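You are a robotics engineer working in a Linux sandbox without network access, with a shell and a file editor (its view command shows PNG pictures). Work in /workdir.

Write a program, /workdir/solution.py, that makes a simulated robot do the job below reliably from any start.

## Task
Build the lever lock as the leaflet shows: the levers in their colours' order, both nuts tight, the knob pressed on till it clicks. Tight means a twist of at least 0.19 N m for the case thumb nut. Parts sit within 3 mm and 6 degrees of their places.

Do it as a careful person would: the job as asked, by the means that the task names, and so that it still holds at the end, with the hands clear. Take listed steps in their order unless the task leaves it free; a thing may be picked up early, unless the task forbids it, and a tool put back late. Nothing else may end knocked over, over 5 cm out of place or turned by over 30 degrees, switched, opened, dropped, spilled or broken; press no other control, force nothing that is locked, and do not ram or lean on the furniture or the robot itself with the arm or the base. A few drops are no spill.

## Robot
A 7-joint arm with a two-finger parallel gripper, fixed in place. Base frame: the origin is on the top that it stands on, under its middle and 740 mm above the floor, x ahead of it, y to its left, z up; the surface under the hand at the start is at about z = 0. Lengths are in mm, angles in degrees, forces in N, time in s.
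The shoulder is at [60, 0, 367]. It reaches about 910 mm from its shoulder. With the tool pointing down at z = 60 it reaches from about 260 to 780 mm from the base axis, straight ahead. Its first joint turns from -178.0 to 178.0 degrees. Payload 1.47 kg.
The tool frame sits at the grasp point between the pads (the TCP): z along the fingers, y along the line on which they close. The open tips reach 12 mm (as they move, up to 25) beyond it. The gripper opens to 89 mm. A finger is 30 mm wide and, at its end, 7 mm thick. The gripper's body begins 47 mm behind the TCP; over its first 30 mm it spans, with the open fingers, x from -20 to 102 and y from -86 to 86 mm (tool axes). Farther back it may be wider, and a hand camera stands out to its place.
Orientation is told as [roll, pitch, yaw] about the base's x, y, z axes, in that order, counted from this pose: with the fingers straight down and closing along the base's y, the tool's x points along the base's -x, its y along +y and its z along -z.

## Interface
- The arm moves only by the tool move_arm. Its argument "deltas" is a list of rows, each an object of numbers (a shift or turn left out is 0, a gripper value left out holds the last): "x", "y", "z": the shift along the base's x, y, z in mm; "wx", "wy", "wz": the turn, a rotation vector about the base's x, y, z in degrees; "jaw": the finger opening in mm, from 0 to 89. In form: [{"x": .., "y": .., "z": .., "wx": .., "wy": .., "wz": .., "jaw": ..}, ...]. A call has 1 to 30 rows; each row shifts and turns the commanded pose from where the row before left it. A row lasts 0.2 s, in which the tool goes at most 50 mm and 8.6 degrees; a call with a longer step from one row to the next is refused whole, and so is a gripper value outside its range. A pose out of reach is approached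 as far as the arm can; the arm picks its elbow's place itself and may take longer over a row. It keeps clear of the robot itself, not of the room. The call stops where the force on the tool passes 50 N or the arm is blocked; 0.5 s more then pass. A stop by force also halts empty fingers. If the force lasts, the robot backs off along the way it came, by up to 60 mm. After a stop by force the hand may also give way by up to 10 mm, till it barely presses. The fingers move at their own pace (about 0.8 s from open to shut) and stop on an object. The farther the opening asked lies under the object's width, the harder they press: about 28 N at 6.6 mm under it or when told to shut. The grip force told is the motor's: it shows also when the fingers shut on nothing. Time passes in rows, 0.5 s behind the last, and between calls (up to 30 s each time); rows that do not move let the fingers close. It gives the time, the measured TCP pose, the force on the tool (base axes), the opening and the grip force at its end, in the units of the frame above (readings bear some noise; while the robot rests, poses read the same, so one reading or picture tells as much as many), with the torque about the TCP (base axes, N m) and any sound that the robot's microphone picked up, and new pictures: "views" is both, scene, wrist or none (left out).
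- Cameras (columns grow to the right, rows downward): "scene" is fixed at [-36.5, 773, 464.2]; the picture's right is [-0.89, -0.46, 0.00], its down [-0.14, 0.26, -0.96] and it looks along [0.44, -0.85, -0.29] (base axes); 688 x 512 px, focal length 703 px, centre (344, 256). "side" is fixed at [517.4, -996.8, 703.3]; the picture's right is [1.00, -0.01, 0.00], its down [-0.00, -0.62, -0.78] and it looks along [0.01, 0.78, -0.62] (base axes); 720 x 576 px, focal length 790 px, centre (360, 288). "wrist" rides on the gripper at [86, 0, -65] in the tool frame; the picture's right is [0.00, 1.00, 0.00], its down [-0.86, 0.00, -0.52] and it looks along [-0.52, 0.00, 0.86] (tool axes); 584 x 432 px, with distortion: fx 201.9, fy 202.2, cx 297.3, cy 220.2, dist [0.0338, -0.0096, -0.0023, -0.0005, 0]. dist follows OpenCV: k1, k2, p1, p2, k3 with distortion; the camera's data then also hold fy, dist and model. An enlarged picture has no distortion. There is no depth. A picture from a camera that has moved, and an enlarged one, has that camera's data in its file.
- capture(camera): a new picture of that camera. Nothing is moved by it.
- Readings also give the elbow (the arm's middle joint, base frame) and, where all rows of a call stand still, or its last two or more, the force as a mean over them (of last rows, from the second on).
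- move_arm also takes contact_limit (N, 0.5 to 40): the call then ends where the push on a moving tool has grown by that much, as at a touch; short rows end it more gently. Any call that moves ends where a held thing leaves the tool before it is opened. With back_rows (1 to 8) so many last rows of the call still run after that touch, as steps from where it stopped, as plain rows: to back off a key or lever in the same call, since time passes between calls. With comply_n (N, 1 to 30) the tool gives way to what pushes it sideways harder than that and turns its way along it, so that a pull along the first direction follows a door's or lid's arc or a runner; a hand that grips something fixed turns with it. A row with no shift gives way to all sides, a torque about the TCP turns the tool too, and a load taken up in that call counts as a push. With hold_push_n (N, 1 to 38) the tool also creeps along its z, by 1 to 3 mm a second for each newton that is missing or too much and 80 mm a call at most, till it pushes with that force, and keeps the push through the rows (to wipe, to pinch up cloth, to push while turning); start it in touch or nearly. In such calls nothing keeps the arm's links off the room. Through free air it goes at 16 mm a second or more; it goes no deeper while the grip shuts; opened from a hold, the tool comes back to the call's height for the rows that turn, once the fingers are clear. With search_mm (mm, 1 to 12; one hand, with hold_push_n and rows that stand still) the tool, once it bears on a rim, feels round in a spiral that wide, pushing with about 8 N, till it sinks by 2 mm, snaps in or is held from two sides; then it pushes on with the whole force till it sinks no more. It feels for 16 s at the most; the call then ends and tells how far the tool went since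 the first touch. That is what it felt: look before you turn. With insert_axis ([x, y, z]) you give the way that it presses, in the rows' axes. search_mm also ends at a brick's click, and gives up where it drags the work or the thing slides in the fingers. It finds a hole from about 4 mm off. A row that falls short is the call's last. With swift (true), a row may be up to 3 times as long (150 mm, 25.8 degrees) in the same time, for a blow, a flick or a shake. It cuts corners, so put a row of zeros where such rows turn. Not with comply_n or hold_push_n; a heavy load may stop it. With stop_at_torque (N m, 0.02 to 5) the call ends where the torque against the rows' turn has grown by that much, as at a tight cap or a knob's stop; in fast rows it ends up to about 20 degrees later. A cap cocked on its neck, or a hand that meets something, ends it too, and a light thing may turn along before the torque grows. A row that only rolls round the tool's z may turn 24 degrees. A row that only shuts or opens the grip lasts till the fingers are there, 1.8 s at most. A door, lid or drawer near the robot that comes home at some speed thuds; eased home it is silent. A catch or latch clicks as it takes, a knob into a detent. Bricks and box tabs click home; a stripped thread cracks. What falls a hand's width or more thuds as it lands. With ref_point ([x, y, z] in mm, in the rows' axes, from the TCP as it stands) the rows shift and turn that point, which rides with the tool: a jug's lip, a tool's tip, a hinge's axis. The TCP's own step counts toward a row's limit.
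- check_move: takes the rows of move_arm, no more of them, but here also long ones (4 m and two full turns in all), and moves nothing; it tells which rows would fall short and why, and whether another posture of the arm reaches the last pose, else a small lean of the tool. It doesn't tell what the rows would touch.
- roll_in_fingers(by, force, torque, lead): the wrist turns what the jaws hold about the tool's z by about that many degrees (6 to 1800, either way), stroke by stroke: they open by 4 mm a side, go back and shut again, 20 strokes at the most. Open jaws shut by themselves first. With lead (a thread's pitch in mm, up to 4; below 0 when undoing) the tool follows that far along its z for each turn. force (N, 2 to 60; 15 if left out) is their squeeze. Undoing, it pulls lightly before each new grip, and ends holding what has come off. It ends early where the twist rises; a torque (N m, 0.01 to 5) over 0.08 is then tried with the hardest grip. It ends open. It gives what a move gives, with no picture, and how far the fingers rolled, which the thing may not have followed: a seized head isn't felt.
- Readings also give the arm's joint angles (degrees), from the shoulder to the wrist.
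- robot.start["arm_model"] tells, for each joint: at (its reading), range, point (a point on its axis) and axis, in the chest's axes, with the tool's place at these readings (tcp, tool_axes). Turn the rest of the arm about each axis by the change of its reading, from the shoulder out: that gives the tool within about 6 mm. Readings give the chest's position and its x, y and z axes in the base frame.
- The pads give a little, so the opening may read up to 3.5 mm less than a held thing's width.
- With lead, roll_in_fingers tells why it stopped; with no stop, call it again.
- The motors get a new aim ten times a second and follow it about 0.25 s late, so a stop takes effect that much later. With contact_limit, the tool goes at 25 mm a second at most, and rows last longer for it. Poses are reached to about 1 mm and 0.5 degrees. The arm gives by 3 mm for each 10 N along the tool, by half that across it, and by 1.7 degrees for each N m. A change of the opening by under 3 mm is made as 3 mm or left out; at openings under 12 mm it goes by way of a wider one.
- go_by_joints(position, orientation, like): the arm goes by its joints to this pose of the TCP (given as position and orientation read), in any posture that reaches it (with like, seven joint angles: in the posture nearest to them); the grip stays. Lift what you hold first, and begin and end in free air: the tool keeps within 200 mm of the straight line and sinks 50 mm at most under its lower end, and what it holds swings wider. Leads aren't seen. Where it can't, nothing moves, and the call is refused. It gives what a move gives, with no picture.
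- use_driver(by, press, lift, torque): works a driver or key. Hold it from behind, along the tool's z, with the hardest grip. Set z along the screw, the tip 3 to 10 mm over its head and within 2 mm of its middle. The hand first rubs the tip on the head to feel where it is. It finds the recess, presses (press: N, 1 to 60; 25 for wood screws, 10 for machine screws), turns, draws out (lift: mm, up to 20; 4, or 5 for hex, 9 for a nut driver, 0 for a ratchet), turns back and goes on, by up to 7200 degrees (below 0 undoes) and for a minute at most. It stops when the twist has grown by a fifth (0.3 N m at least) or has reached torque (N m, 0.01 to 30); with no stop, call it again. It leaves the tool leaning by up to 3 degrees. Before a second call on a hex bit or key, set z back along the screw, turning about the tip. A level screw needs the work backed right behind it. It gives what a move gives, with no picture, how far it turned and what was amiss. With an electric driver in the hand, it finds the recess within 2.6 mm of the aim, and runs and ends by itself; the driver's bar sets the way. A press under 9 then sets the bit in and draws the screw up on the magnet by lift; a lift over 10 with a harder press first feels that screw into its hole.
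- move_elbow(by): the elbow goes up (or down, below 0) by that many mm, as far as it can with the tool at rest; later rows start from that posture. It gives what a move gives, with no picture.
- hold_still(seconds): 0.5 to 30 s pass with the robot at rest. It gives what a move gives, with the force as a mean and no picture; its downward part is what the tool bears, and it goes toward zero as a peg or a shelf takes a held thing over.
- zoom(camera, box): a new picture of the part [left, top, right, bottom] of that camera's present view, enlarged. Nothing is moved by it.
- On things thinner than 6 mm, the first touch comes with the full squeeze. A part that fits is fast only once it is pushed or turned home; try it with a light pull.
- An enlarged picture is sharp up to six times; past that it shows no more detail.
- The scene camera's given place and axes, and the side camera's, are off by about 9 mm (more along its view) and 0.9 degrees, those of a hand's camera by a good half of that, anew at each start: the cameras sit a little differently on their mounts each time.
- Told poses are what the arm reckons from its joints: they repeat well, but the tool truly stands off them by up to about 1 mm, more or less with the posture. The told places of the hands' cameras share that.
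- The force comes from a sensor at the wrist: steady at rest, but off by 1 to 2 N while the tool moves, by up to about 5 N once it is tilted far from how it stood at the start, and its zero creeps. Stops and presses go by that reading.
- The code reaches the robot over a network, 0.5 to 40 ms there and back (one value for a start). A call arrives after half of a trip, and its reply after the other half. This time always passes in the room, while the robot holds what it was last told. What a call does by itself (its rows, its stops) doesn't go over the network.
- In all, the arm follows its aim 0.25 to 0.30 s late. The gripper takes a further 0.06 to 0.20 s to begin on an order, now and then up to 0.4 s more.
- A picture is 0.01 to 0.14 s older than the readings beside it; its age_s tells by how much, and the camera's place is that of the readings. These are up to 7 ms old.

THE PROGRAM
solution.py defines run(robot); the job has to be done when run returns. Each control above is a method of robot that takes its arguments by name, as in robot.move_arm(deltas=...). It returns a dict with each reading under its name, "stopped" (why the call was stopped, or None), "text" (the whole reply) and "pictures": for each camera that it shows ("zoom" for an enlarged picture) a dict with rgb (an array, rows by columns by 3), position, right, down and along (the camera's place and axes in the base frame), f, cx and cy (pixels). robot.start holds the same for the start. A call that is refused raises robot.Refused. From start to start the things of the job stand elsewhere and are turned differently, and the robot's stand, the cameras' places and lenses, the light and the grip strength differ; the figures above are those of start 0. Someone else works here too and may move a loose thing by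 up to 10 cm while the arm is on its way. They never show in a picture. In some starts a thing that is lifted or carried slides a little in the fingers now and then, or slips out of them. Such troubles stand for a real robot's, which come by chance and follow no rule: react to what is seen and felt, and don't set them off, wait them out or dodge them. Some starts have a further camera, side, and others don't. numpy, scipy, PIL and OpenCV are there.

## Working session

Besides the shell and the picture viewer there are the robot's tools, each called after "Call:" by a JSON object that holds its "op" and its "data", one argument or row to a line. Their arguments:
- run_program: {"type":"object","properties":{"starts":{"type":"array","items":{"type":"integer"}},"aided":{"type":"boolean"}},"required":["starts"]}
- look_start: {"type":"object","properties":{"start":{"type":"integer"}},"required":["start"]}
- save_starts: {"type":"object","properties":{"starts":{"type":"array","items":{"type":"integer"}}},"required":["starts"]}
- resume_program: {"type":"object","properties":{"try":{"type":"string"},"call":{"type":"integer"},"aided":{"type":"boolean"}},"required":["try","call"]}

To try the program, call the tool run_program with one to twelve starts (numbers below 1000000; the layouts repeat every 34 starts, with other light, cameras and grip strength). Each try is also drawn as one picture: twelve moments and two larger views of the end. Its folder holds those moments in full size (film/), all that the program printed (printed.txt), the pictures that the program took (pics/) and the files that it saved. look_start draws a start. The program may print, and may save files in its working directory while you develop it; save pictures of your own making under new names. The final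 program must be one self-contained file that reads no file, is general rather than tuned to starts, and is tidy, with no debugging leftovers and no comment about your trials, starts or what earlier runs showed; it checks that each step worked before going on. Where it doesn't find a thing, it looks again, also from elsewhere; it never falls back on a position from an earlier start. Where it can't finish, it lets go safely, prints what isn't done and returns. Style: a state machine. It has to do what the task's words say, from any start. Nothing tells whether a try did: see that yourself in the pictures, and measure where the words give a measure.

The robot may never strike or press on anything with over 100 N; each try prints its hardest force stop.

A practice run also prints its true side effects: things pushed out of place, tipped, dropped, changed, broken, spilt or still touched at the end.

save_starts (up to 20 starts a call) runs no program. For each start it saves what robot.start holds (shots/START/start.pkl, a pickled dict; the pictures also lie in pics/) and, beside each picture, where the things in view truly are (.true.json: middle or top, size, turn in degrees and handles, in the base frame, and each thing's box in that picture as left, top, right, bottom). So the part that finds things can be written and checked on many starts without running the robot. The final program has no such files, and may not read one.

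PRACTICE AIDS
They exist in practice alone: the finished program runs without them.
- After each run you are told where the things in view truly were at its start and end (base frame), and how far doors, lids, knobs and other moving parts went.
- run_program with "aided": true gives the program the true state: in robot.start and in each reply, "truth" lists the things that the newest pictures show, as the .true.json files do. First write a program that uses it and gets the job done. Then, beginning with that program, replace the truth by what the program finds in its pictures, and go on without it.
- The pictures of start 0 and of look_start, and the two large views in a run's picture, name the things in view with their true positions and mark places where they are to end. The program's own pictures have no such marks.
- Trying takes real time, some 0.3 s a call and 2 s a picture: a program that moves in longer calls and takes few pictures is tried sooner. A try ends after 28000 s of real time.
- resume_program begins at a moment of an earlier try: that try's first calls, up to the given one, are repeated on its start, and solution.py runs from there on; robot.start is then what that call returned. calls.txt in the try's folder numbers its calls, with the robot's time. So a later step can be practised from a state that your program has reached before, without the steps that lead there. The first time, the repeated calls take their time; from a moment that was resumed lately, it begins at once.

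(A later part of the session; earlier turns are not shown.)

Call:
{"op": "run_program", "data": {
  "starts": [103,105,111,114,117,127],
  "aided": true
}}

```text
start 103: the program ran to its end; ended at 1323 s after 970 calls; force stops 0; side effects: none; picture: runs/043_start103/film.png
truly, at the start (base frame, mm): dead bolt middle [317.0, -129.0, 31.0], turned 45.0 degrees; red lock lever middle [340.0, 39.0, 21.0], turned -45.0 degrees; yellow lock lever middle [258.0, -43.0, 21.0], turned -45.0 degrees; green lock lever middle [381.0, 80.0, 21.0], turned -45.0 degrees; blue lock lever middle [217.0, -84.0, 21.0], turned -45.0 degrees; white lock lever middle [299.0, -2.0, 21.0], turned -45.0 degrees; key curtain middle [548.0, -343.0, 23.0], turned -45.0 degrees; latch follower middle [596.0, -494.0, 25.0], turned -64.0 degrees; latch bolt middle [480.0, -1.0, 20.0], turned -73.0 degrees; bolt keep middle [413.0, -414.0, 16.0], turned -152.0 degrees; clear lock cover middle [698.0, -295.0, 27.0], turned -45.0 degrees; knob spindle middle [428.0, -293.0, 41.0], turned -45.0 degrees; bit key middle [474.0, -339.0, 53.0], turned -45.0 degrees; case thumb nut middle [268.0, -278.0, 7.0], turned -104.0 degrees; case thumb nut middle [301.0, -231.0, 9.0], turned -47.0 degrees; door knob middle [643.0, -417.0, 33.0], turned -45.0 degrees
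truly, at the end (base frame, mm): dead bolt middle [483.0, -212.0, 46.0], turned -45.0 degrees; red lock lever middle [467.0, -196.0, 38.0], turned -46.0 degrees; yellow lock lever middle [468.0, -196.0, 41.0], turned -45.0 degrees; green lock lever middle [467.0, -196.0, 44.0], turned -46.0 degrees; blue lock lever middle [467.0, -196.0, 47.0], turned -46.0 degrees; white lock lever middle [467.0, -196.0, 50.0], turned -45.0 degrees; key curtain middle [493.0, -183.0, 45.0], turned -45.0 degrees; latch follower middle [469.0, -127.0, 47.0], turned -43.0 degrees; latch bolt middle [528.0, -174.0, 42.0], turned -45.0 degrees; bolt keep middle [545.0, -240.0, 45.0], turned -45.0 degrees; clear lock cover middle [480.0, -175.0, 68.0], turned -45.0 degrees; knob spindle middle [475.0, -122.0, 62.0], turned 47.0 degrees; bit key middle [493.0, -183.0, 75.0], turned -47.0 degrees; case thumb nut middle [521.0, -209.0, 72.0], turned 138.0 degrees; case thumb nut middle [418.0, -156.0, 72.0], turned 103.0 degrees; door knob middle [475.0, -122.0, 90.0], turned 161.0 degrees
kit [480.4 -175.5 -0.1] -45.0
The lock is built.

start 105: the program ran to its end; ended at 1620 s after 1380 calls; force stops 0; side effects: none; picture: runs/043_start105/film.png
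truly, at the start (base frame, mm): dead bolt middle [281.0, -164.0, 31.0], turned 45.0 degrees; red lock lever middle [305.0, 3.0, 21.0], turned -45.0 degrees; yellow lock lever middle [223.0, -79.0, 21.0], turned -45.0 degrees; green lock lever middle [346.0, 45.0, 21.0], turned -45.0 degrees; blue lock lever middle [182.0, -120.0, 21.0], turned -45.0 degrees; white lock lever middle [264.0, -38.0, 21.0], turned -45.0 degrees; key curtain middle [595.0, -514.0, 23.0], turned -111.0 degrees; latch follower middle [548.0, -421.0, 25.0], turned -45.0 degrees; latch bolt middle [389.0, -57.0, 20.0], turned 45.0 degrees; bolt keep middle [449.0, -457.0, 25.0], turned -35.0 degrees; clear lock cover middle [663.0, -330.0, 27.0], turned -45.0 degrees; knob spindle middle [392.0, -329.0, 41.0], turned -45.0 degrees; bit key middle [438.0, -375.0, 53.0], turned -45.0 degrees; case thumb nut middle [258.0, -256.0, 11.0], turned -45.0 degrees; case thumb nut middle [293.0, -364.0, 7.0], turned -123.0 degrees; door knob middle [608.0, -453.0, 33.0], turned -45.0 degrees
truly, at the end (base frame, mm): dead bolt middle [447.0, -248.0, 46.0], turned -45.0 degrees; red lock lever middle [431.0, -232.0, 38.0], turned -45.0 degrees; yellow lock lever middle [431.0, -232.0, 41.0], turned -45.0 degrees; green lock lever middle [431.0, -232.0, 44.0], turned -45.0 degrees; blue lock lever middle [431.0, -232.0, 47.0], turned -45.0 degrees; white lock lever middle [431.0, -232.0, 50.0], turned -45.0 degrees; key curtain middle [457.0, -219.0, 45.0], turned -46.0 degrees; latch follower middle [433.0, -164.0, 47.0], turned -42.0 degrees; latch bolt middle [492.0, -211.0, 42.0], turned -46.0 degrees; bolt keep middle [509.0, -276.0, 45.0], turned -45.0 degrees; clear lock cover middle [444.0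, -211.0, 69.0], turned -45.0 degrees; knob spindle middle [438.0, -158.0, 62.0], turned -39.0 degrees; bit key middle [457.0, -218.0, 75.0], turned -45.0 degrees; case thumb nut middle [500.0, -855.0, 13.0], turned -65.0 degrees; case thumb nut middle [485.0, -245.0, 72.0], turned -143.0 degrees; door knob middle [438.0, -158.0, 90.0], turned -26.0 degrees
SKIPPED second nut
kit [444.6 -211.4 -0.0] -45.0
The lock is built.

start 111: the program ran to its end; ended at 2927 s after 2390 calls; force stops 0; side effects: none; picture: runs/043_start111/film.png
truly, at the start (base frame, mm): dead bolt middle [281.0, -164.0, 31.0], turned 45.0 degrees; red lock lever middle [305.0, 3.0, 21.0], turned -45.0 degrees; yellow lock lever middle [223.0, -79.0, 21.0], turned -45.0 degrees; green lock lever middle [346.0, 45.0, 21.0], turned -45.0 degrees; blue lock lever middle [182.0, -120.0, 21.0], turned -45.0 degrees; white lock lever middle [264.0, -38.0, 21.0], turned -45.0 degrees; key curtain middle [513.0, -378.0, 23.0], turned -45.0 degrees; latch follower middle [571.0, -428.0, 25.0], turned 138.0 degrees; latch bolt middle [442.0, -18.0, 20.0], turned -46.0 degrees; bolt keep middle [507.0, -521.0, 24.0], turned -85.0 degrees; clear lock cover middle [663.0, -330.0, 27.0], turned -45.0 degrees; knob spindle middle [392.0, -329.0, 41.0], turned -45.0 degrees; bit key middle [438.0, -375.0, 53.0], turned -45.0 degrees; case thumb nut middle [330.0, -305.0, 18.0], turned -66.0 degrees; case thumb nut middle [207.0, -324.0, 7.0], turned -93.0 degrees; door knob middle [633.0, -465.0, 33.0], turned -27.0 degrees
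truly, at the end (base frame, mm): dead bolt middle [420.0, -238.0, 48.0], turned -61.0 degrees; red lock lever middle [413.0, -250.0, 53.0], turned 65.0 degrees; yellow lock lever middle [413.0, -258.0, 60.0], turned -57.0 degrees; green lock lever middle [346.0, 44.0, 21.0], turned -45.0 degrees; blue lock lever middle [182.0, -120.0, 21.0], turned -45.0 degrees; white lock lever middle [264.0, -38.0, 21.0], turned -45.0 degrees; key curtain middle [512.0, -379.0, 23.0], turned -45.0 degrees; latch follower middle [571.0, -429.0, 25.0], turned 138.0 degrees; latch bolt middle [441.0, -19.0, 20.0], turned -46.0 degrees; bolt keep middle [506.0, -521.0, 24.0], turned -86.0 degrees; clear lock cover middle [662.0, -331.0, 27.0], turned -45.0 degrees; knob spindle middle [392.0, -330.0, 41.0], turned -45.0 degrees; bit key middle [439.0, -378.0, 53.0], turned -43.0 degrees; case thumb nut middle [330.0, -305.0, 18.0], turned -66.0 degrees; case thumb nut middle [207.0, -324.0, 7.0], turned -93.0 degrees; door knob middle [632.0, -466.0, 33.0], turned -27.0 degrees
SKIPPED red lever
kit [430.4 -231.6 0.3] -50.3
Not done: yellow lever, green lever, blue lever, white lever, follower, curtain, latch bolt, keep, cover, first nut, second nut, spindle, knob, key

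start 114: the program ran to its end; ended at 1430 s after 1179 calls; force stops 0; side effects: none; picture: runs/043_start114/film.png
truly, at the start (base frame, mm): dead bolt middle [281.0, -235.0, 31.0], turned 45.0 degrees; red lock lever middle [305.0, -67.0, 21.0], turned -45.0 degrees; yellow lock lever middle [223.0, -149.0, 21.0], turned -45.0 degrees; green lock lever middle [346.0, -26.0, 21.0], turned -45.0 degrees; blue lock lever middle [182.0, -190.0, 21.0], turned -45.0 degrees; white lock lever middle [264.0, -108.0, 21.0], turned -45.0 degrees; key curtain middle [612.0, -587.0, 23.0], turned -94.0 degrees; latch follower middle [548.0, -491.0, 25.0], turned -45.0 degrees; latch bolt middle [389.0, -127.0, 20.0], turned 45.0 degrees; bolt keep middle [414.0, -559.0, 16.0], turned -104.0 degrees; clear lock cover middle [663.0, -401.0, 27.0], turned -45.0 degrees; knob spindle middle [392.0, -400.0, 41.0], turned -45.0 degrees; bit key middle [438.0, -445.0, 53.0], turned -45.0 degrees; case thumb nut middle [316.0, -484.0, 7.0], turned -25.0 degrees; case thumb nut middle [326.0, -322.0, 18.0], turned -177.0 degrees; door knob middle [610.0, -504.0, 33.0], turned 130.0 degrees
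truly, at the end (base frame, mm): dead bolt middle [448.0, -320.0, 46.0], turned -45.0 degrees; red lock lever middle [432.0, -303.0, 38.0], turned -45.0 degrees; yellow lock lever middle [432.0, -303.0, 41.0], turned -45.0 degrees; green lock lever middle [432.0, -303.0, 44.0], turned -45.0 degrees; blue lock lever middle [432.0, -303.0, 47.0], turned -45.0 degrees; white lock lever middle [432.0, -303.0, 50.0], turned -45.0 degrees; key curtain middle [458.0, -290.0, 45.0], turned -45.0 degrees; latch follower middle [434.0, -235.0, 47.0], turned -46.0 degrees; latch bolt middle [493.0, -282.0, 42.0], turned -45.0 degrees; bolt keep middle [510.0, -348.0, 45.0], turned -45.0 degrees; clear lock cover middle [446.0, -283.0, 68.0], turned -45.0 degrees; knob spindle middle [440.0, -229.0, 62.0], turned -46.0 degrees; bit key middle [452.0, -178.0, 28.0], turned 78.0 degrees; case thumb nut middle [485.0, -316.0, 72.0], turned 150.0 degrees; case thumb nut middle [383.0, -263.0, 72.0], turned 65.0 degrees; door knob middle [440.0, -229.0, 90.0], turned 115.0 degrees
SKIPPED key
kit [445.2 -282.7 0.1] -45.1
The lock is built.

start 117: the program ran to its end; ended at 1649 s after 1231 calls; force stops 0; side effects: none; picture: runs/043_start117/film.png
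truly, at the start (base frame, mm): dead bolt middle [246.0, -199.0, 31.0], turned 45.0 degrees; red lock lever middle [269.0, -32.0, 21.0], turned -45.0 degrees; yellow lock lever middle [187.0, -114.0, 21.0], turned -45.0 degrees; green lock lever middle [310.0, 9.0, 21.0], turned -45.0 degrees; blue lock lever middle [146.0, -155.0, 21.0], turned -45.0 degrees; white lock lever middle [228.0, -73.0, 21.0], turned -45.0 degrees; key curtain middle [477.0, -414.0, 23.0], turned -45.0 degrees; latch follower middle [531.0, -525.0, 25.0], turned -23.0 degrees; latch bolt middle [354.0, -92.0, 20.0], turned 45.0 degrees; bolt keep middle [469.0, -554.0, 16.0], turned 44.0 degrees; clear lock cover middle [627.0, -366.0, 27.0], turned -45.0 degrees; knob spindle middle [357.0, -364.0, 41.0], turned -45.0 degrees; bit key middle [403.0, -410.0, 53.0], turned -45.0 degrees; case thumb nut middle [199.0, -327.0, 7.0], turned 12.0 degrees; case thumb nut middle [300.0, -458.0, 7.0], turned 42.0 degrees; door knob middle [606.0, -482.0, 33.0], turned -128.0 degrees
truly, at the end (base frame, mm): dead bolt middle [413.0, -284.0, 46.0], turned -45.0 degrees; red lock lever middle [396.0, -268.0, 38.0], turned -45.0 degrees; yellow lock lever middle [397.0, -267.0, 41.0], turned -44.0 degrees; green lock lever middle [396.0, -268.0, 44.0], turned -45.0 degrees; blue lock lever middle [396.0, -268.0, 47.0], turned -45.0 degrees; white lock lever middle [396.0, -268.0, 50.0], turned -45.0 degrees; key curtain middle [422.0, -254.0, 45.0], turned -45.0 degrees; latch follower middle [399.0, -199.0, 47.0], turned -44.0 degrees; latch bolt middle [457.0, -247.0, 42.0], turned -45.0 degrees; bolt keep middle [475.0, -312.0, 45.0], turned -45.0 degrees; clear lock cover middle [410.0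, -247.0, 68.0], turned -45.0 degrees; knob spindle middle [405.0, -193.0, 62.0], turned -44.0 degrees; bit key middle [423.0, -254.0, 75.0], turned -45.0 degrees; case thumb nut middle [347.0, -228.0, 72.0], turned -133.0 degrees; case thumb nut middle [450.0, -281.0, 72.0], turned -153.0 degrees; door knob middle [405.0, -193.0, 90.0], turned -109.0 degrees
kit [410.0 -248.2 0.0] -45.0
The lock is built.

start 127: the program ran to its end; ended at 3095 s after 2305 calls; force stops 0; side effects: none; picture: runs/043_start127/film.png
truly, at the start (base frame, mm): dead bolt middle [285.0, -84.0, 24.0], turned 46.0 degrees; red lock lever middle [268.0, -31.0, 21.0], turned -45.0 degrees; yellow lock lever middle [187.0, -114.0, 21.0], turned -45.0 degrees; green lock lever middle [310.0, 9.0, 21.0], turned -45.0 degrees; blue lock lever middle [146.0, -155.0, 21.0], turned -45.0 degrees; white lock lever middle [228.0, -72.0, 21.0], turned -45.0 degrees; key curtain middle [491.0, -570.0, 12.0], turned 44.0 degrees; latch follower middle [513.0, -456.0, 25.0], turned -45.0 degrees; latch bolt middle [354.0, -92.0, 20.0], turned 45.0 degrees; bolt keep middle [380.0, -499.0, 16.0], turned 72.0 degrees; clear lock cover middle [627.0, -366.0, 27.0], turned -45.0 degrees; knob spindle middle [357.0, -364.0, 41.0], turned -45.0 degrees; bit key middle [403.0, -410.0, 53.0], turned -45.0 degrees; case thumb nut middle [232.0, -327.0, 7.0], turned 40.0 degrees; case thumb nut middle [286.0, -293.0, 18.0], turned 92.0 degrees; door knob middle [603.0, -510.0, 33.0], turned 140.0 degrees
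truly, at the end (base frame, mm): dead bolt middle [412.0, -285.0, 46.0], turned -45.0 degrees; red lock lever middle [396.0, -268.0, 38.0], turned -45.0 degrees; yellow lock lever middle [395.0, -268.0, 41.0], turned -45.0 degrees; green lock lever middle [395.0, -268.0, 44.0], turned -45.0 degrees; blue lock lever middle [396.0, -268.0, 47.0], turned -45.0 degrees; white lock lever middle [396.0, -268.0, 50.0], turned -44.0 degrees; key curtain middle [422.0, -255.0, 45.0], turned -46.0 degrees; latch follower middle [398.0, -199.0, 47.0], turned -45.0 degrees; latch bolt middle [220.0, -452.0, 9.0], turned -61.0 degrees; bolt keep middle [474.0, -312.0, 45.0], turned -45.0 degrees; clear lock cover middle [409.0, -248.0, 68.0], turned -45.0 degrees; knob spindle middle [405.0, -194.0, 62.0], turned -135.0 degrees; bit key middle [421.0, -255.0, 75.0], turned -45.0 degrees; case thumb nut middle [449.0, -281.0, 72.0], turned 176.0 degrees; case thumb nut middle [347.0, -227.0, 72.0], turned -56.0 degrees; door knob middle [404.0, -194.0, 90.0], turned -27.0 degrees
SKIPPED latch bolt
kit [409.2 -247.4 -0.0] -44.9
The lock is built.
```

```bash
cd /workdir; dev/S 043; cat dev/L; grep -n "!!" runs/043_start111/log.txt | head -30
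```

```text
043_start103 real 1707 latch:epiii first :ep!435 epit second:ep!575 epit spindl:ep!716 epi knob:ep!787 epTepik key:ep!890 eepiii
043_start105 real 1885 dead:ep!109 epi latch:epii first :ep!464 epTepit second:ep!635 SSSSSe!1015 Se!1079 S!1137  spindl:ep!1151 eepTepi knob:ep!1247 epik key:ep!1320 epie
043_start111 real 3613 red:epi!177 P!186 SSSSSSS!1229  yellow:epiiiiiiiiiiiiiiiiiiiiii!1246 PTepiiiiiiiiiiiiiiiiiiiiii!1424 PTepiiiiiiiiiiiiiiiiiiiiii!1607 PTepiiiiiiiiiiiiiiiiiiiiii!1783 PTep!1964 Sepiiiiiiiiiiiiiiiiiiiiii!2077 PTepiiiiiiiiiiiiiiiiii!2254 
043_start114 real 1782 red:ep!129 epi white:ep!276 epi first :ep!490 epit second:ep!631 epiit spindl:ep!777 epi knob:ep!840 epik key:ep!916 eep!953 Sep!1027 ee!1062 Se!1123 S!1178 
043_start117 real 2057 dead:epii first :ep!428 epiit second:ep!577 ep!613 epTepit spindl:ep!780 epi knob:ep!845 epTepik key:ep!943 epiiiiiiiiiiiiiiiiiiiiii!983 PTeepTepi
043_start127 real 3558 dead:epii latch:epiiiiiiiiiiiiiiiiiiiiii!337 PTepiiiiiiiiiiiiiiiiiiiiii!522 PTepiiiiiiiiiiiiiiiiiiiiii!693 PTepiiiiiiiiiiiiiiiiiiiiii!875 PTepiiiiiiiiiiiiiiiiiiiiii!1057 PTepiiiiiiiiiiiiiiiiiiiiii!1245 PTepiiiiiiiiiiiiiiiiiiiiii!1428 PT!1586  first :ep!1657 epTepTepit second:ep!1846 epiit spindl:ep!2001 epi knob:ep!2092 P!2095 epTepTepik key:eep!2254 epi
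#!/bin/bash
# L RUN : fits, plans and failures ; L RUN a b : everything between two calls
f=$(ls -d /workdir/runs/$1*|head -1)/log.txt
if [ -z "$2" ]; then grep -E '^  (F[0-9]|plan|kit|case|DROP|true|sight)|^!!|== (survey|finish)|Trace|Error' $f | sed 's/best_fit //; s/fit_in_//; s/score //; s/moved //' | cut -c1-150
else awk -v a=$2 -v b=$3 '/^    #/{n=substr($1,2)+0} /^==/{n=$(NF-4)} n>=a&&n<=b' $f | sed 's/move_a //; s/contact=/c=/;s/^ *//' | cut -c1-${4:-170}; fi
181:!! FAILURE the red lever slipped
188:!! FAILURE the red lever slipped
958:!! SKIPPED red lever
1224:!! FAILURE the yellow lever does not go into its seat
1516:!! FAILURE the yellow lever does not go into its seat
1794:!! FAILURE the yellow lever does not go into its seat
2096:!! FAILURE the yellow lever does not go into its seat
2133:!! FAILURE the fingers did not close on the yellow lever
2463:!! FAILURE the yellow lever does not go into its seat
2719:!! FAILURE the yellow lever slipped
```

```bash
cd /workdir; dev/L 043_start111 | head -40; echo; dev/L 043_start111 140 200 200
```

```text
== survey None call 33 real 28 mem 251
  case 0.41 seen 6657 1.7s 
  sight dead bolt 0.63@-148,-82
  sight red lever 0.57@-251,-121 0.62@-251,-63 0.63@-251,-5 0.54@-251,52 0.54@-251,110 0.45@-251,110 0.45@-251,52 0.29@-226,110
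  sight follower 0.44@243,-63 0.34@243,-79 0.26@-239,108
  sight curtain 0.46@167,-70 0.29@-106,134 0.35@35,130 0.34@-237,107 0.26@-85,-248 0.37@-239,49 0.32@-93,132 0.28@25,130 0.28@-176,130
  sight latch bolt 0.53@-139,133
  sight keep 0.38@62,156 0.40@263,-174 0.41@36,158 0.40@86,157 0.42@107,156
  sight cover 0.51@238,70 0.42@238,70
  sight first nut 0.61@-88,-248 0.54@-14,-147 0.35@-274,51 0.32@-274,109 0.28@-235,49 0.27@-128,135 0.28@-139,135 0.26@-154,133
  sight spindle 0.56@46,-120
  sight knob 0.48@312,-45
  sight key 0.53@111,-120
  F0 None 0.59 seen 266 [-0.7 -0.1 -1.2 0.1 0.2 0.3] at [312.1 -45.5 31.8] tilt 0.2
  F1 None 0.57 seen 187 [-0.1 1.0 -1.9 -0.1 0.0 -2.8] at [167.0 -69.6 21.8] tilt 0.1
  F2 None 0.60 seen 275 [-0.5 0.4 -2.1 -0.1 0.1 -0.4] at [242.8 -63.5 23.1] tilt 0.1
  F3 None 0.25 seen 431 [17.8 9.8 -8.0 11.9 13.8 -176.0] at [125.4 165.9 16.1] tilt 80.3
  F4 None 0.39 seen 415 [-14.5 4.6 -3.5 -32.9 1.3 0.7] at [22.3 162.7 18.1] tilt 97.6
  F5 None 0.35 seen 366 [14.7 3.1 -5.8 6.8 28.3 -177.2] at [101.7 161.0 18.2] tilt 98.1
  F6 None 0.52 seen 466 [-0.2 1.3 -2.1 -0.3 -0.7 -0.2] at [263.4 -173.1 22.6] tilt 7.7
  F7 dead bolt 0.56 seen 767 [0.8 0.2 -0.2 -0.1 -0.2 -0.0] at [-148.2 -82.4 31.4] tilt 0.0
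  plan seat cost 3.5 w26/37 tip [6.0 0.0 0.7] pick r277 roll -78 lean -9,1  end r469 roll 12 lean 2,9 tilt 0
  F8 hand dead bolt 0.62 seen 219 [-0.3 0.0 -0.2 0.1 -0.0 -0.1] at [-148.4 -82.6 44.0] tilt 0.4
  F9 hand dead bolt 0.61 seen 220 [0.1 -0.4 -0.0 0.1 -0.1 -0.1] at [26.8 -23.1 99.9] tilt 0.3
  case 0.47 seen 1096 0.2s 
  F10 hand dead bolt 0.60 seen 220 [-0.1 -0.2 -0.1 -0.1 0.0 0.0] at [27.7 -24.0 83.1] tilt 0.3
  kit [-0.04 0.31 0.45] 
  F11 seat dead bolt 0.68 seen 261 [0.7 0.2 -0.4 -0.0 0.7 -0.1] at [28.3 -23.8 45.6] tilt 0.8
  F12 red lever 0.51 seen 526 [0.5 -0.9 -0.6 0.1 -0.3 0.6] at [-250.9 51.3 21.1] tilt 0.1
  plan seat cost 2.8 w28/36 tip [45.0 -0.0 -0.2] pick r261 roll 42 lean 6,7  end r460 roll 12 lean 2,9 tilt 0
  F13 hand red lever 0.68 seen 187 [-0.1 0.0 -0.1 -0.1 -0.1 0.0] at [-251.5 51.3 35.6] tilt 0.4
  F14 hand red lever 0.68 seen 188 [0.1 0.2 -0.0 0.0 0.0 0.0] at [5.7 -24.2 87.4] tilt 0.4
  case 0.47 seen 1237 0.3s 
  F15 hand red lever 0.69 seen 192 [0.0 0.1 0.0 0.0 -0.0 -0.1] at [5.4 -24.0 71.2] tilt 0.5
  kit [0.06 -0.43 0.33] 
!! FAILURE the red lever slipped
!! FAILURE the red lever slipped
  case 0.04 seen 105 0.1s 
  sight red lever 0.45@6,-49
  sight red lever 0.45@6,-49 0.32@-10,-258 0.26@84,-156 0.28@109,-156 0.39@-1,-260 0.35@70,-260 0.34@157,-156 0.35@82,-260 0.35@35,-260 0.31@148,-156 

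#140 t171 n12 d[6.1 20.4 -29.3] -> [-148.4 -71.5 85.4] F[0.2 0.1 0.1] M[-0.01 0.02 0.0] w36.8 j[-68 5 32 163 -42 19 -40] 
miss [-0.2 0.5 -0.3]
== pick dead bolt call 141 real 235 mem 355
#142 t173 n5 d[-0.4 0.1 -17.0] c=4 -> [-149.3 -72.0 68.6] F[0.2 0.0 0.1] M[0.0 0.03 0.0] w36.8 
miss [-0.6 0.1 -0.0]
#143 t176 n11 d[0.1 -0.1 -25.0] c=3 -> [-149.2 -72.2 43.9] F[0.1 0.3 -0.2] M[-0.05 0.02 0.01] w36.8 j[-61 18 21 157 -68 18 -18] 
miss [-0.5 -0.1 0.3]
#144 t177 n1 d[0.0 0.0 0.0] -> [-149.1 -72.3 43.9] F[0.0 -0.2 0.9] M[0.01 0.09 -0.01] w26.0 
== lift dead bolt call 144 real 238 mem 355
#145 t178 n4 d[0.0 0.0 12.2] c=25 -> [-148.8 -72.0 56.4] F[0.1 0.0 -2.3] M[-0.03 0.04 0.0] w26.0 
miss [0.1 0.1 0.5]
F8 fit_in_hand dead bolt score 0.62 seen 219 moved [-0.3 0.0 -0.2 0.1 -0.0 -0.1] at [-148.4 -82.6 44.0] tilt 0.4
== carry dead bolt call 146 real 241 mem 355
#148 t182 n17 d[165.9 -98.9 56.3] -> [37.2 -23.1 112.4] F[0.3 -0.1 -3.0] M[0.06 0.07 0.01] w26.0 j[-57 29 24 118 -13 46 21] 
miss [-0.8 0.4 -0.1]
== insert dead bolt call 148 real 244 mem 355
F9 fit_in_hand dead bolt score 0.61 seen 220 moved [0.1 -0.4 -0.0 0.1 -0.1 -0.1] at [26.8 -23.1 99.9] tilt 0.3
case 0.47 seen 1096 0.2s 
#151 t184 n5 d[-0.2 -0.8 -16.9] c=4 -> [38.2 -24.1 95.5] F[-0.1 -0.2 -2.9] M[0.06 0.02 0.0] w26.0 
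miss [0.2 -0.2 -0.0]
F10 fit_in_hand dead bolt score 0.60 seen 220 moved [-0.1 -0.2 -0.1 -0.1 0.0 0.0] at [27.7 -24.0 83.1] tilt 0.3
kit moved [-0.04 0.31 0.45] 
#154 t185 n2 d[0.1 0.1 0.3] -> [38.9 -23.5 95.9] F[-0.1 0.0 -2.8] M[0.04 0.02 0.0] w26.0 
miss [0.9 0.3 0.1]
#155 t186 n2 d[-0.6 0.3 -0.0] -> [37.7 -24.2 96.1] F[-0.1 -0.2 -2.6] M[0.05 0.02 0.0] w26.0 
miss [-0.3 -0.4 0.3]
#156 t187 n2 d[0.1 0.0 -0.1] -> [37.8 -23.7 95.3] F[0.2 -0.2 -2.6] M[0.05 0.07 0.01] w26.0 
miss [-0.2 0.1 -0.5]
#157 t192 n24 d[0.0 -0.1 -33.5] c=2.5 -> [38.1 -24.3 60.9] F[0.0 -0.4 -2.5] M[0.09 0.04 0.0] w26.0 j[-56 36 22 118 -17 39 23] 
miss [0.1 -0.5 -1.2]
== release dead bolt call 157 real 256 mem 355
#158 t193 n1 d[0.0 0.0 0.0] -> [38.3 -24.3 61.2] F[0.0 -0.2 -0.5] M[0.03 0.02 0.0] w29.7 
#159 t195 n6 d[-0.1 -0.1 25.0] c=8 -> [38.0 -23.8 85.8] F[-0.1 -0.3 -0.8] M[0.06 -0.01 -0.01] w29.7 j[-56 32 23 118 -15 42 22] 
miss [-0.1 0.4 -0.5]
#160 t196 n3 d[0.0 0.0 25.0] -> [37.9 -23.5 111.3] F[0.1 -0.3 -0.6] M[0.05 0.02 0.0] w29.7 
miss [-0.1 0.6 0.2]
== verify dead bolt call 160 real 259 mem 355
F11 fit_in_seat dead bolt score 0.68 seen 261 moved [0.7 0.2 -0.4 -0.0 0.7 -0.1] at [28.3 -23.8 45.6] tilt 0.8
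== seated dead bolt call 161 real 260 mem 355
== next_part dead bolt call 161 real 260 mem 355
== inspect red lever call 161 real 260 mem 355
#163 t199 n12 d[-177.5 259.0 20.3] -> [-270.6 31.4 130.9] F[-0.1 -0.4 -0.3] M[0.06 0.0 -0.01] w88.3 j[-42 -16 47 165 18 43 -13] 
miss [0.4 -0.4 -0.3]
#166 t205 n24 d[38.1 -8.8 -26.1] -> [-238.1 52.3 105.1] F[0.1 0.1 -0.4] M[-0.02 0.02 0.01] w88.3 j[-17 -7 19 172 10 14 -144] 
miss [-0.3 -0.2 0.1]
F12 best_fit red lever score 0.51 seen 526 moved [0.5 -0.9 -0.6 0.1 -0.3 0.6] at [-250.9 51.3 21.1] tilt 0.1
== choose_grip red lever call 167 real 266 mem 360
== approach red lever call 167 real 266 mem 360
plan seat cost 2.8 w28/36 tip [45.0 -0.0 -0.2] pick r261 roll 42 lean 6,7  end r460 roll 12 lean 2,9 tilt 0
#169 t212 n28 d[7.1 -8.8 -19.3] -> [-225.8 50.5 85.7] F[0.0 -0.4 -0.7] M[0.07 0.02 0.0] w36.1 j[-25 3 20 164 14 21 26] 
miss [0.9 -0.8 -0.0]
== pick red lever call 170 real 270 mem 360
#171 t214 n5 d[-0.3 0.8 -16.2] c=4 -> [-225.9 51.4 69.5] F[0.3 -0.3 -0.7] M[0.06 0.06 0.01] w36.1 
miss [0.9 0.3 0.0]
#172 t216 n12 d[-0.5 0.3 -25.0] c=3 -> [-226.4 50.7 44.2] F[0.4 -0.4 -0.5] M[0.07 0.07 0.0] w36.1 j[-24 16 17 162 11 12 28] 
miss [0.4 -0.4 -0.3]
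#173 t218 n1 d[0.0 0.0 0.0] -> [-226.2 50.7 44.2] F[0.2 -0.2 -0.3] M[0.02 0.03 0.0] w28.1 
== lift red lever call 173 real 275 mem 360
#174 t219 n4 d[0.0 0.0 14.1] c=25 -> [-226.5 50.9 58.2] F[0.2 0.0 -1.0] M[0.01 0.04 0.0] w28.1 
miss [0.2 -0.0 -0.3]
F13 fit_in_hand red lever score 0.68 seen 187 moved [-0.1 0.0 -0.1 -0.1 -0.1 0.0] at [-251.5 51.3 35.6] tilt 0.4
== carry red lever call 175 real 279 mem 360
#177 t222 n15 d[126.6 -235.5 51.8] -> [30.4 -24.5 110.3] F[0.1 -0.3 -1.1] M[0.05 0.03 0.0] w28.1 j[-37 26 4 121 1 43 11] 
miss [0.5 -0.1 -0.1]
== insert red lever call 177 real 283 mem 360
F14 fit_in_hand red lever score 0.68 seen 188 moved [0.1 0.2 -0.0 0.0 0.0 0.0] at [5.7 -24.2 87.4] tilt 0.4
case 0.47 seen 1237 0.3s 
#180 t224 n5 d[0.0 0.3 -16.6] c=4 -> [30.2 -24.3 93.9] F[-0.1 -0.3 -0.8] M[0.05 -0.01 -0.01] w28.1 
miss [0.4 -0.1 0.1]
F15 fit_in_hand red lever score 0.69 seen 192 moved [0.0 0.1 0.0 0.0 -0.0 -0.1] at [5.4 -24.0 71.2] tilt 0.5
kit moved [0.06 -0.43 0.33] 
#183 t225 n2 d[-0.2 -0.2 0.3] -> [30.2 -24.3 93.9] F[-0.3 -0.2 -1.1] M[0.04 -0.02 -0.01] w28.1 
miss [0.3 0.2 -0.2]
#184 t226 n2 d[-0.1 0.0 0.0] -> [29.5 -24.7 93.9] F[0.1 -0.4 -0.8] M[0.05 0.01 0.0] w28.1 
miss [-0.4 -0.2 -0.2]
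#185 t227 n2 d[0.1 -0.0 0.1] -> [29.4 -24.8 93.8] F[0.3 -0.4 -0.8] M[0.07 0.05 0.0] w28.1 
miss [-0.5 -0.3 -0.3]
#186 t230 n23 d[0.2 -0.0 -31.9] c=2.5 -> [30.0 -24.2 75.2] F[-0.6 0.2 2.0] M[0.03 0.02 0.0] w4.8 j[-38 31 5 120 -1 39 13] stopped in row 15: the held thing left the tool; the commanded pose is now the
!! FAILURE the red lever slipped
== recover red lever call 186 real 297 mem 360
== park red lever call 186 real 297 mem 360
#187 t232 n5 d[0.0 0.0 19.6] c=25 -> [29.6 -24.0 94.9] F[0.0 -0.3 -3.2] M[0.07 0.03 -0.01] w4.8 
miss [-0.4 0.2 0.1]
#189 t235 n14 d[-84.9 -230.1 -9.3] -> [108.4 -158.7 133.9] F[-0.4 -0.4 -0.8] M[0.05 -0.03 0.0] w0.0 j[-48 33 -1 103 2 54 5] stopped in row 7: the held thing left the tool; the commanded pose is now th
SOUND heard: thud
!! FAILURE the red lever slipped
== recover red lever call 189 real 307 mem 360
== trace_fall red lever call 189 real 307 mem 360
#190 t236 n2 d[0.0 0.0 0.0] c=25 -> [108.4 -158.5 133.8] F[-0.1 -0.6 -0.8] M[0.1 0.01 -0.01] w0.0 
miss [0.1 0.2 -0.1]
== seek red lever call 190 real 308 mem 360
#192 t239 n8 d[3.0 97.8 102.1] -> [41.2 -87.9 235.6] F[0.3 -0.3 -0.7] M[0.04 0.04 0.0] w88.8 j[-43 6 3 126 -0 48 0] 
miss [0.4 -0.1 -0.4]
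#198 t241 n7 d[-107.6 -35.6 0.1] -> [-9.5 -189.2 235.8] F[0.2 0.0 -0.2] M[-0.01 0.03 0.01] w88.8 j[-49 -3 -5 136 -0 46 0] 
miss [-0.2 0.2 -0.1]
```

```bash
cd /workdir; dev/L 043_start127 | grep -n "latch" | head -12; dev/L 043_start127 268 300 200
```

```text
7:  sight latch bolt 0.55@-149,70
80:  F41 latch bolt 0.54 seen 598 [0.2 0.2 -0.5 -0.1 -0.1 0.1] at [-148.9 70.3 20.1] tilt 0.1
82:  F42 hand latch bolt 0.69 seen 120 [-1.1 -0.0 -0.1 0.1 -0.3 -0.1] at [-148.5 69.0 32.9] tilt 0.8
83:  F43 hand latch bolt 0.64 seen 149 [0.9 1.6 0.2 -0.6 0.3 -1.4] at [33.9 32.7 81.3] tilt 0.5
85:  F44 hand latch bolt 0.66 seen 146 [-0.0 -0.0 0.1 -0.0 -0.1 -0.1] at [33.1 33.9 78.8] tilt 0.4
87:  F45 hand latch bolt 0.65 seen 148 [0.1 -0.2 0.1 0.0 -0.0 0.0] at [33.4 33.7 79.2] tilt 0.2
89:  F46 hand latch bolt 0.65 seen 148 [0.0 -0.0 -0.0 -0.0 -0.1 0.0] at [33.2 33.9 79.4] tilt 0.6
91:  F47 hand latch bolt 0.66 seen 149 [0.0 -0.2 0.0 -0.0 -0.1 0.0] at [33.6 34.2 78.9] tilt 0.2
93:  F48 hand latch bolt 0.65 seen 148 [0.1 -0.1 -0.0 0.1 -0.3 -0.1] at [33.2 33.8 78.9] tilt 0.2
95:  F49 hand latch bolt 0.64 seen 148 [0.0 -0.1 -0.0 0.0 -0.3 -0.1] at [33.3 34.0 78.6] tilt 0.2
97:  F50 hand latch bolt 0.66 seen 149 [0.1 -0.1 0.0 0.0 -0.4 -0.1] at [33.1 34.2 79.1] tilt 0.3
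99:  F51 hand latch bolt 0.65 seen 148 [0.2 -0.1 0.1 0.1 -0.3 -0.0] at [32.7 33.4 78.7] tilt 0.3
#270 t345 n24 d[35.6 -22.1 -15.3] -> [204.8 -65.2 105.3] F[-0.2 0.6 -0.7] M[-0.11 -0.08 -0.03] w88.8 j[-14 46 -31 104 50 24 102] 
miss [0.5 0.4 -1.6]
F31 best_fit follower score 0.71 seen 294 moved [0.1 0.1 -0.1 0.0 0.0 0.3] at [220.9 -75.3 24.5] tilt 0.0
== choose_grip follower call 271 real 383 mem 369
== approach follower call 271 real 384 mem 369
plan seat cost 1.3 w20/31 tip [-0.0 0.0 6.7] pick r642 roll -89 lean 0,0  end r394 roll -74 lean 0,0 tilt 0
#273 t354 n30 d[8.4 -10.6 -18.5] -> [218.7 -67.3 88.5] F[-0.1 -0.4 0.1] M[0.06 -0.02 0.01] w30.7 j[-45 49 0 86 -1 42 -50] 
#274 t357 n9 d[1.7 -2.2 -3.8] -> [222.0 -68.0 84.4] F[-0.1 -0.3 0.0] M[0.05 -0.02 0.01] w30.7 j[-51 52 8 81 -9 47 -85] 
miss [1.1 -0.7 1.1]
== pick follower call 275 real 391 mem 369
#276 t358 n5 d[-0.3 0.8 -16.0] c=4 -> [220.7 -68.0 68.3] F[-0.1 -0.4 0.1] M[0.06 -0.03 0.01] w30.7 
miss [-0.2 -0.6 0.2]
#277 t361 n12 d[0.2 0.1 -25.1] c=3 -> [221.2 -67.3 43.7] F[0.0 -0.6 0.1] M[0.09 -0.01 0.01] w30.7 j[-50 57 7 79 -9 44 -84] 
miss [0.3 0.0 0.6]
#278 t362 n1 d[0.0 0.0 0.0] -> [221.2 -67.3 43.7] F[0.1 -0.5 0.0] M[0.07 0.01 0.0] w20.0 
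== lift follower call 278 real 394 mem 369
#279 t364 n4 d[0.0 0.0 12.2] c=25 -> [220.9 -67.6 55.8] F[0.1 -0.3 -0.6] M[0.05 0.01 0.01] w20.0 
miss [-0.1 -0.3 0.3]
F32 fit_in_hand follower score 0.76 seen 93 moved [0.0 0.6 -0.2 -0.0 0.1 0.2] at [221.2 -75.6 37.0] tilt 0.1
== carry follower call 280 real 397 mem 369
#282 t368 n17 d[-114.9 257.7 47.6] -> [-42.7 34.1 103.9] F[-0.1 -0.5 -0.5] M[0.08 -0.03 0.0] w20.0 j[-42 14 12 145 -8 22 -68] 
miss [-0.4 0.1 0.6]
== insert follower call 282 real 400 mem 369
F33 fit_in_hand follower score 0.77 seen 92 moved [-0.1 0.1 -0.2 -0.0 -0.0 -0.3] at [-42.3 26.0 85.3] tilt 0.1
case 0.53 seen 1164 0.3s 
#285 t370 n6 d[0.1 -0.1 -21.9] c=4 -> [-42.2 33.9 81.3] F[0.2 -0.5 -0.5] M[0.08 0.02 0.0] w20.0 j[-41 18 10 144 -11 18 -66] 
miss [0.1 -0.2 -0.3]
F34 fit_in_hand follower score 0.73 seen 92 moved [-0.0 0.1 0.0 0.0 -0.2 0.1] at [-41.7 25.8 62.7] tilt 0.2
kit moved [0.23 -0.15 0.45] 
#288 t371 n2 d[-0.0 -0.2 0.5] -> [-42.1 33.9 82.1] F[0.0 -0.5 -0.4] M[0.08 -0.01 0.01] w20.0 
miss [0.1 0.1 -0.0]
#289 t374 n13 d[-0.0 0.0 -17.5] c=2.5 -> [-42.2 33.9 65.6] F[0.0 -0.5 0.3] M[0.08 -0.06 0.0] w20.0 j[-40 21 9 144 -12 16 -65] stopped in row 13: TOUCH; the commanded pose now lies on the row's line, a
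== release follower call 289 real 408 mem 369
#290 t376 n1 d[0.0 0.0 0.0] -> [-42.3 33.9 65.5] F[-0.3 -0.7 0.2] M[0.1 -0.05 0.0] w27.8 
#291 t378 n7 d[0.0 -0.0 25.0] c=8 -> [-42.4 33.8 91.3] F[0.1 -0.4 -0.4] M[0.06 0.01 0.01] w27.8 j[-42 16 11 144 -10 20 -67] 
miss [-0.3 -0.1 0.7]
#292 t379 n3 d[0.0 0.0 25.0] -> [-41.8 33.7 115.6] F[-0.1 -0.6 0.1] M[0.09 -0.02 0.01] w27.8 
miss [0.4 -0.2 -0.3]
== verify follower call 292 real 411 mem 369
F35 fit_in_seat follower score 0.76 seen 106 moved [0.1 -0.2 0.2 -0.0 0.1 -0.1] at [-41.9 25.8 46.7] tilt 0.1
== seated follower call 293 real 411 mem 369
== next_part follower call 293 real 411 mem 369
== inspect curtain call 293 real 411 mem 369
#295 t384 n14 d[41.8 -411.3 -6.2] -> [277.6 -228.8 109.7] F[0.0 -0.4 -0.1] M[0.07 0.0 0.01] w88.4 j[-59 71 4 41 -4 68 -93] 
miss [-0.1 -0.8 0.2]
#298 t390 n28 d[41.5 63.6 -18.4] -> [262.2 -153.4 90.3] F[0.0 0.5 -0.5] M[-0.1 -0.05 -0.03] w88.4 j[-31 54 -24 87 38 27 68] 
miss [-0.0 0.7 -1.0]
F36 best_fit curtain score 0.66 seen 216 moved [-0.0 0.1 -0.2 -0.0 0.1 -0.2] at [285.7 -171.1 11.8] tilt 0.0
== choose_grip curtain call 299 real 419 mem 369
== approach curtain call 299 real 420 mem 369
plan seat cost 2.2 w18/29 tip [0.0 6.0 14.4] pick r704 roll -7 lean 1,-9  end r444 roll 101 lean -9,1 tilt 0
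```

```bash
cd /workdir; dev/L 043_start111 186 189 400; dev/L 043_start111 | sed -n 36,90p; ls runs/043_start111 | head -30; ls runs/043_start111/pics | wc -l
```

```text
#186 t230 n23 d[0.2 -0.0 -31.9] c=2.5 -> [30.0 -24.2 75.2] F[-0.6 0.2 2.0] M[0.03 0.02 0.0] w4.8 j[-38 31 5 120 -1 39 13] stopped in row 15: the held thing left the tool; the commanded pose is now the measured one stopped in row 15:the held thing left the tool; the commanded pose is now the measured one
!! FAILURE the red lever slipped
== recover red lever call 186 real 297 mem 360
== park red lever call 186 real 297 mem 360
#187 t232 n5 d[0.0 0.0 19.6] c=25 -> [29.6 -24.0 94.9] F[0.0 -0.3 -3.2] M[0.07 0.03 -0.01] w4.8 
miss [-0.4 0.2 0.1]
#189 t235 n14 d[-84.9 -230.1 -9.3] -> [108.4 -158.7 133.9] F[-0.4 -0.4 -0.8] M[0.05 -0.03 0.0] w0.0 j[-48 33 -1 103 2 54 5] stopped in row 7: the held thing left the tool; the commanded pose is now the measured one heard:thud stopped in row 7:the held thing left the tool; the commanded pose is now the measured one
SOUND heard: thud
!! FAILURE the red lever slipped
== recover red lever call 189 real 307 mem 360
== trace_fall red lever call 189 real 307 mem 360
!! FAILURE the red lever slipped
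!! FAILURE the red lever slipped
  case 0.04 seen 105 0.1s 
  sight red lever 0.45@6,-49
  sight red lever 0.45@6,-49 0.32@-10,-258 0.26@84,-156 0.28@109,-156 0.39@-1,-260 0.35@70,-260 0.34@157,-156 0.35@82,-260 0.35@35,-260 0.31@148,-156 
  F16 red lever 0.17 seen 411 [-0.5 -1.1 -1.4 0.1 0.8 1.0] at [-2.0 -261.8 14.5] tilt 104.2
  F17 red lever 0.13 seen 441 [-0.5 -0.8 1.5 -7.7 1.8 2.0] at [16.6 -261.6 17.2] tilt 111.8
  F18 red lever 0.18 seen 434 [2.2 0.1 -1.7 -5.5 -1.6 -1.3] at [46.1 -260.5 14.3] tilt 109.4
  F19 red lever 0.31 seen 444 [0.8 -0.1 -2.2 -4.6 -2.6 0.8] at [70.9 -260.7 13.9] tilt 108.3
== survey red lever call 235 real 395 mem 373
  case 0.05 seen 6978 16.5s PUSHED [-13.5 -20.4 0.5 -0.0 0.0 -4.9]
  sight red lever 0.55@-251,-62 0.26@-250,-3 0.27@-251,-62 0.25@-250,-4 0.46@-256,-4 0.40@-246,-119 0.53@-267,111
  sight follower 0.43@240,-20 0.34@243,-35 0.34@234,-29 0.40@-285,111 0.35@250,-27
  sight curtain 0.27@-122,149 0.47@165,-32 0.30@-239,-119 0.47@-277,108 0.35@-256,-121 0.28@240,-29 0.31@-244,107 0.31@-260,111 0.28@-110,147 0.29@-24
  sight latch bolt 0.45@-157,143 0.31@-206,-268 0.31@-137,-262 0.33@-170,-265
  sight keep 0.56@269,-128
  sight cover 0.49@224,113
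  sight first nut 0.82@-73,-231 0.54@-8,-125 0.39@-272,-124 0.30@-279,-7 0.31@-290,107 0.26@15,155
  sight spindle 0.28@-168,144 0.29@-183,148 0.26@-3,158 0.33@-218,141 0.30@-241,-128 0.29@-262,120 0.28@-131,145 0.25@-254,5 0.26@-27,156
  sight knob 0.48@308,3
  sight key 
  F20 red lever 0.49 seen 412 [-0.3 -0.5 -0.3 0.0 -0.1 0.1] at [224.0 112.8 26.5] tilt 0.1
  F21 red lever 0.61 seen 228 [-0.2 0.3 -0.9 -0.1 0.1 68.7] at [308.4 4.0 31.8] tilt 0.1
  F22 red lever 0.44 seen 206 [-0.3 0.8 -0.2 -0.0 0.1 -0.6] at [164.8 -31.7 22.6] tilt 0.0
  F23 red lever 0.54 seen 541 [0.4 1.9 -0.3 0.1 -0.0 -0.0] at [-255.9 -2.8 21.8] tilt 179.9
  F24 red lever 0.32 seen 625 [1.2 1.6 4.3 0.2 -0.6 -0.1] at [-155.9 145.3 24.0] tilt 0.5
  F25 red lever 0.50 seen 272 [-0.1 0.5 -2.1 0.1 0.1 -0.8] at [240.7 -19.7 22.4] tilt 0.1
  F26 red lever 0.52 seen 555 [1.2 -1.2 -0.5 179.4 15.1 0.2] at [-245.2 -121.1 21.6] tilt 0.0
  F27 red lever 0.27 seen 527 [-20.6 13.3 -0.0 -179.0 -15.8 -0.2] at [-190.7 -251.9 11.7] tilt 90.0
  F28 red lever 0.25 seen 265 [0.4 0.2 -2.0 2.5 -3.2 -2.6] at [-217.7 141.3 13.9] tilt 90.9
  F29 red lever 0.16 seen 518 [-0.3 12.3 -3.1 -89.4 -8.6 1.0] at [-138.1 -250.2 8.7] tilt 0.0
  F30 red lever 0.20 seen 560 [5.1 10.7 1.5 -2.7 -5.2 -179.9] at [-201.2 -257.7 13.2] tilt 93.0
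  F31 red lever 0.32 seen 266 [7.6 1.9 -1.7 1.1 96.8 -150.6] at [-176.3 150.1 4.6] tilt 89.5
  F32 red lever 0.23 seen 269 [3.5 -0.8 -0.1 -19.1 2.8 2.9] at [-164.6 143.8 16.4] tilt 89.9
  F33 red lever 0.34 seen 262 [-9.5 0.2 1.8 -40.6 74.8 -155.0] at [-140.6 145.3 19.7] tilt 99.3
  case 0.35 seen 1601 0.6s 
  sight red lever 0.28@3,-23
  F34 red lever 0.09 seen 528 [-0.9 -0.4 -2.2 -2.9 -5.6 1.7] at [3.0 -23.9 57.1] tilt 9.7
  sight red lever 0.29@29,-130 0.41@5,-25 0.34@135,-226 0.27@137,-216 0.29@176,-213 0.33@82,-234
  F35 red lever 0.20 seen 504 [3.8 6.0 -12.4 19.3 5.4 11.4] at [8.8 -19.8 38.1] tilt 174.8
  F36 red lever 0.16 seen 428 [-0.2 0.0 -3.3 1.6 2.1 -0.5] at [135.3 -226.0 13.3] tilt 73.7
  F37 red lever 0.31 seen 421 [2.3 2.4 -1.9 -5.2 -2.0 1.0] at [84.4 -231.8 13.6] tilt 82.8
  F38 red lever 0.08 seen 417 [0.5 0.0 -1.0 0.3 -0.9 -1.2] at [30.2 -130.4 38.1] tilt 89.2
== survey red lever call 436 real 725 mem 498
  case 0.38 seen 4020 0.7s 
  sight red lever 0.65@-251,-61 0.29@-250,-61 0.61@-245,-118 0.79@-256,-3
  sight follower 0.75@240,-19
  sight curtain 0.74@165,-31
  sight latch bolt 
  sight keep 0.62@270,-127
  sight cover 0.65@224,114
  sight first nut 0.69@-73,-230 0.67@-8,-124
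  sight spindle 0.28@-161,-20 0.26@-135,-93 0.28@-156,-404 0.28@-146,-403
  sight knob 0.67@308,4
  sight key 
F0.pkl
F1.pkl
F10.pkl
F100.pkl
F101.pkl
F102.pkl
F103.pkl
F104.pkl
F105.pkl
F106.pkl
F107.pkl
F108.pkl
F109.pkl
F11.pkl
F110.pkl
F111.pkl
F112.pkl
F113.pkl
F114.pkl
F115.pkl
F116.pkl
F117.pkl
F118.pkl
F119.pkl
F12.pkl
F120.pkl
F121.pkl
F122.pkl
F123.pkl
F124.pkl
1860
```

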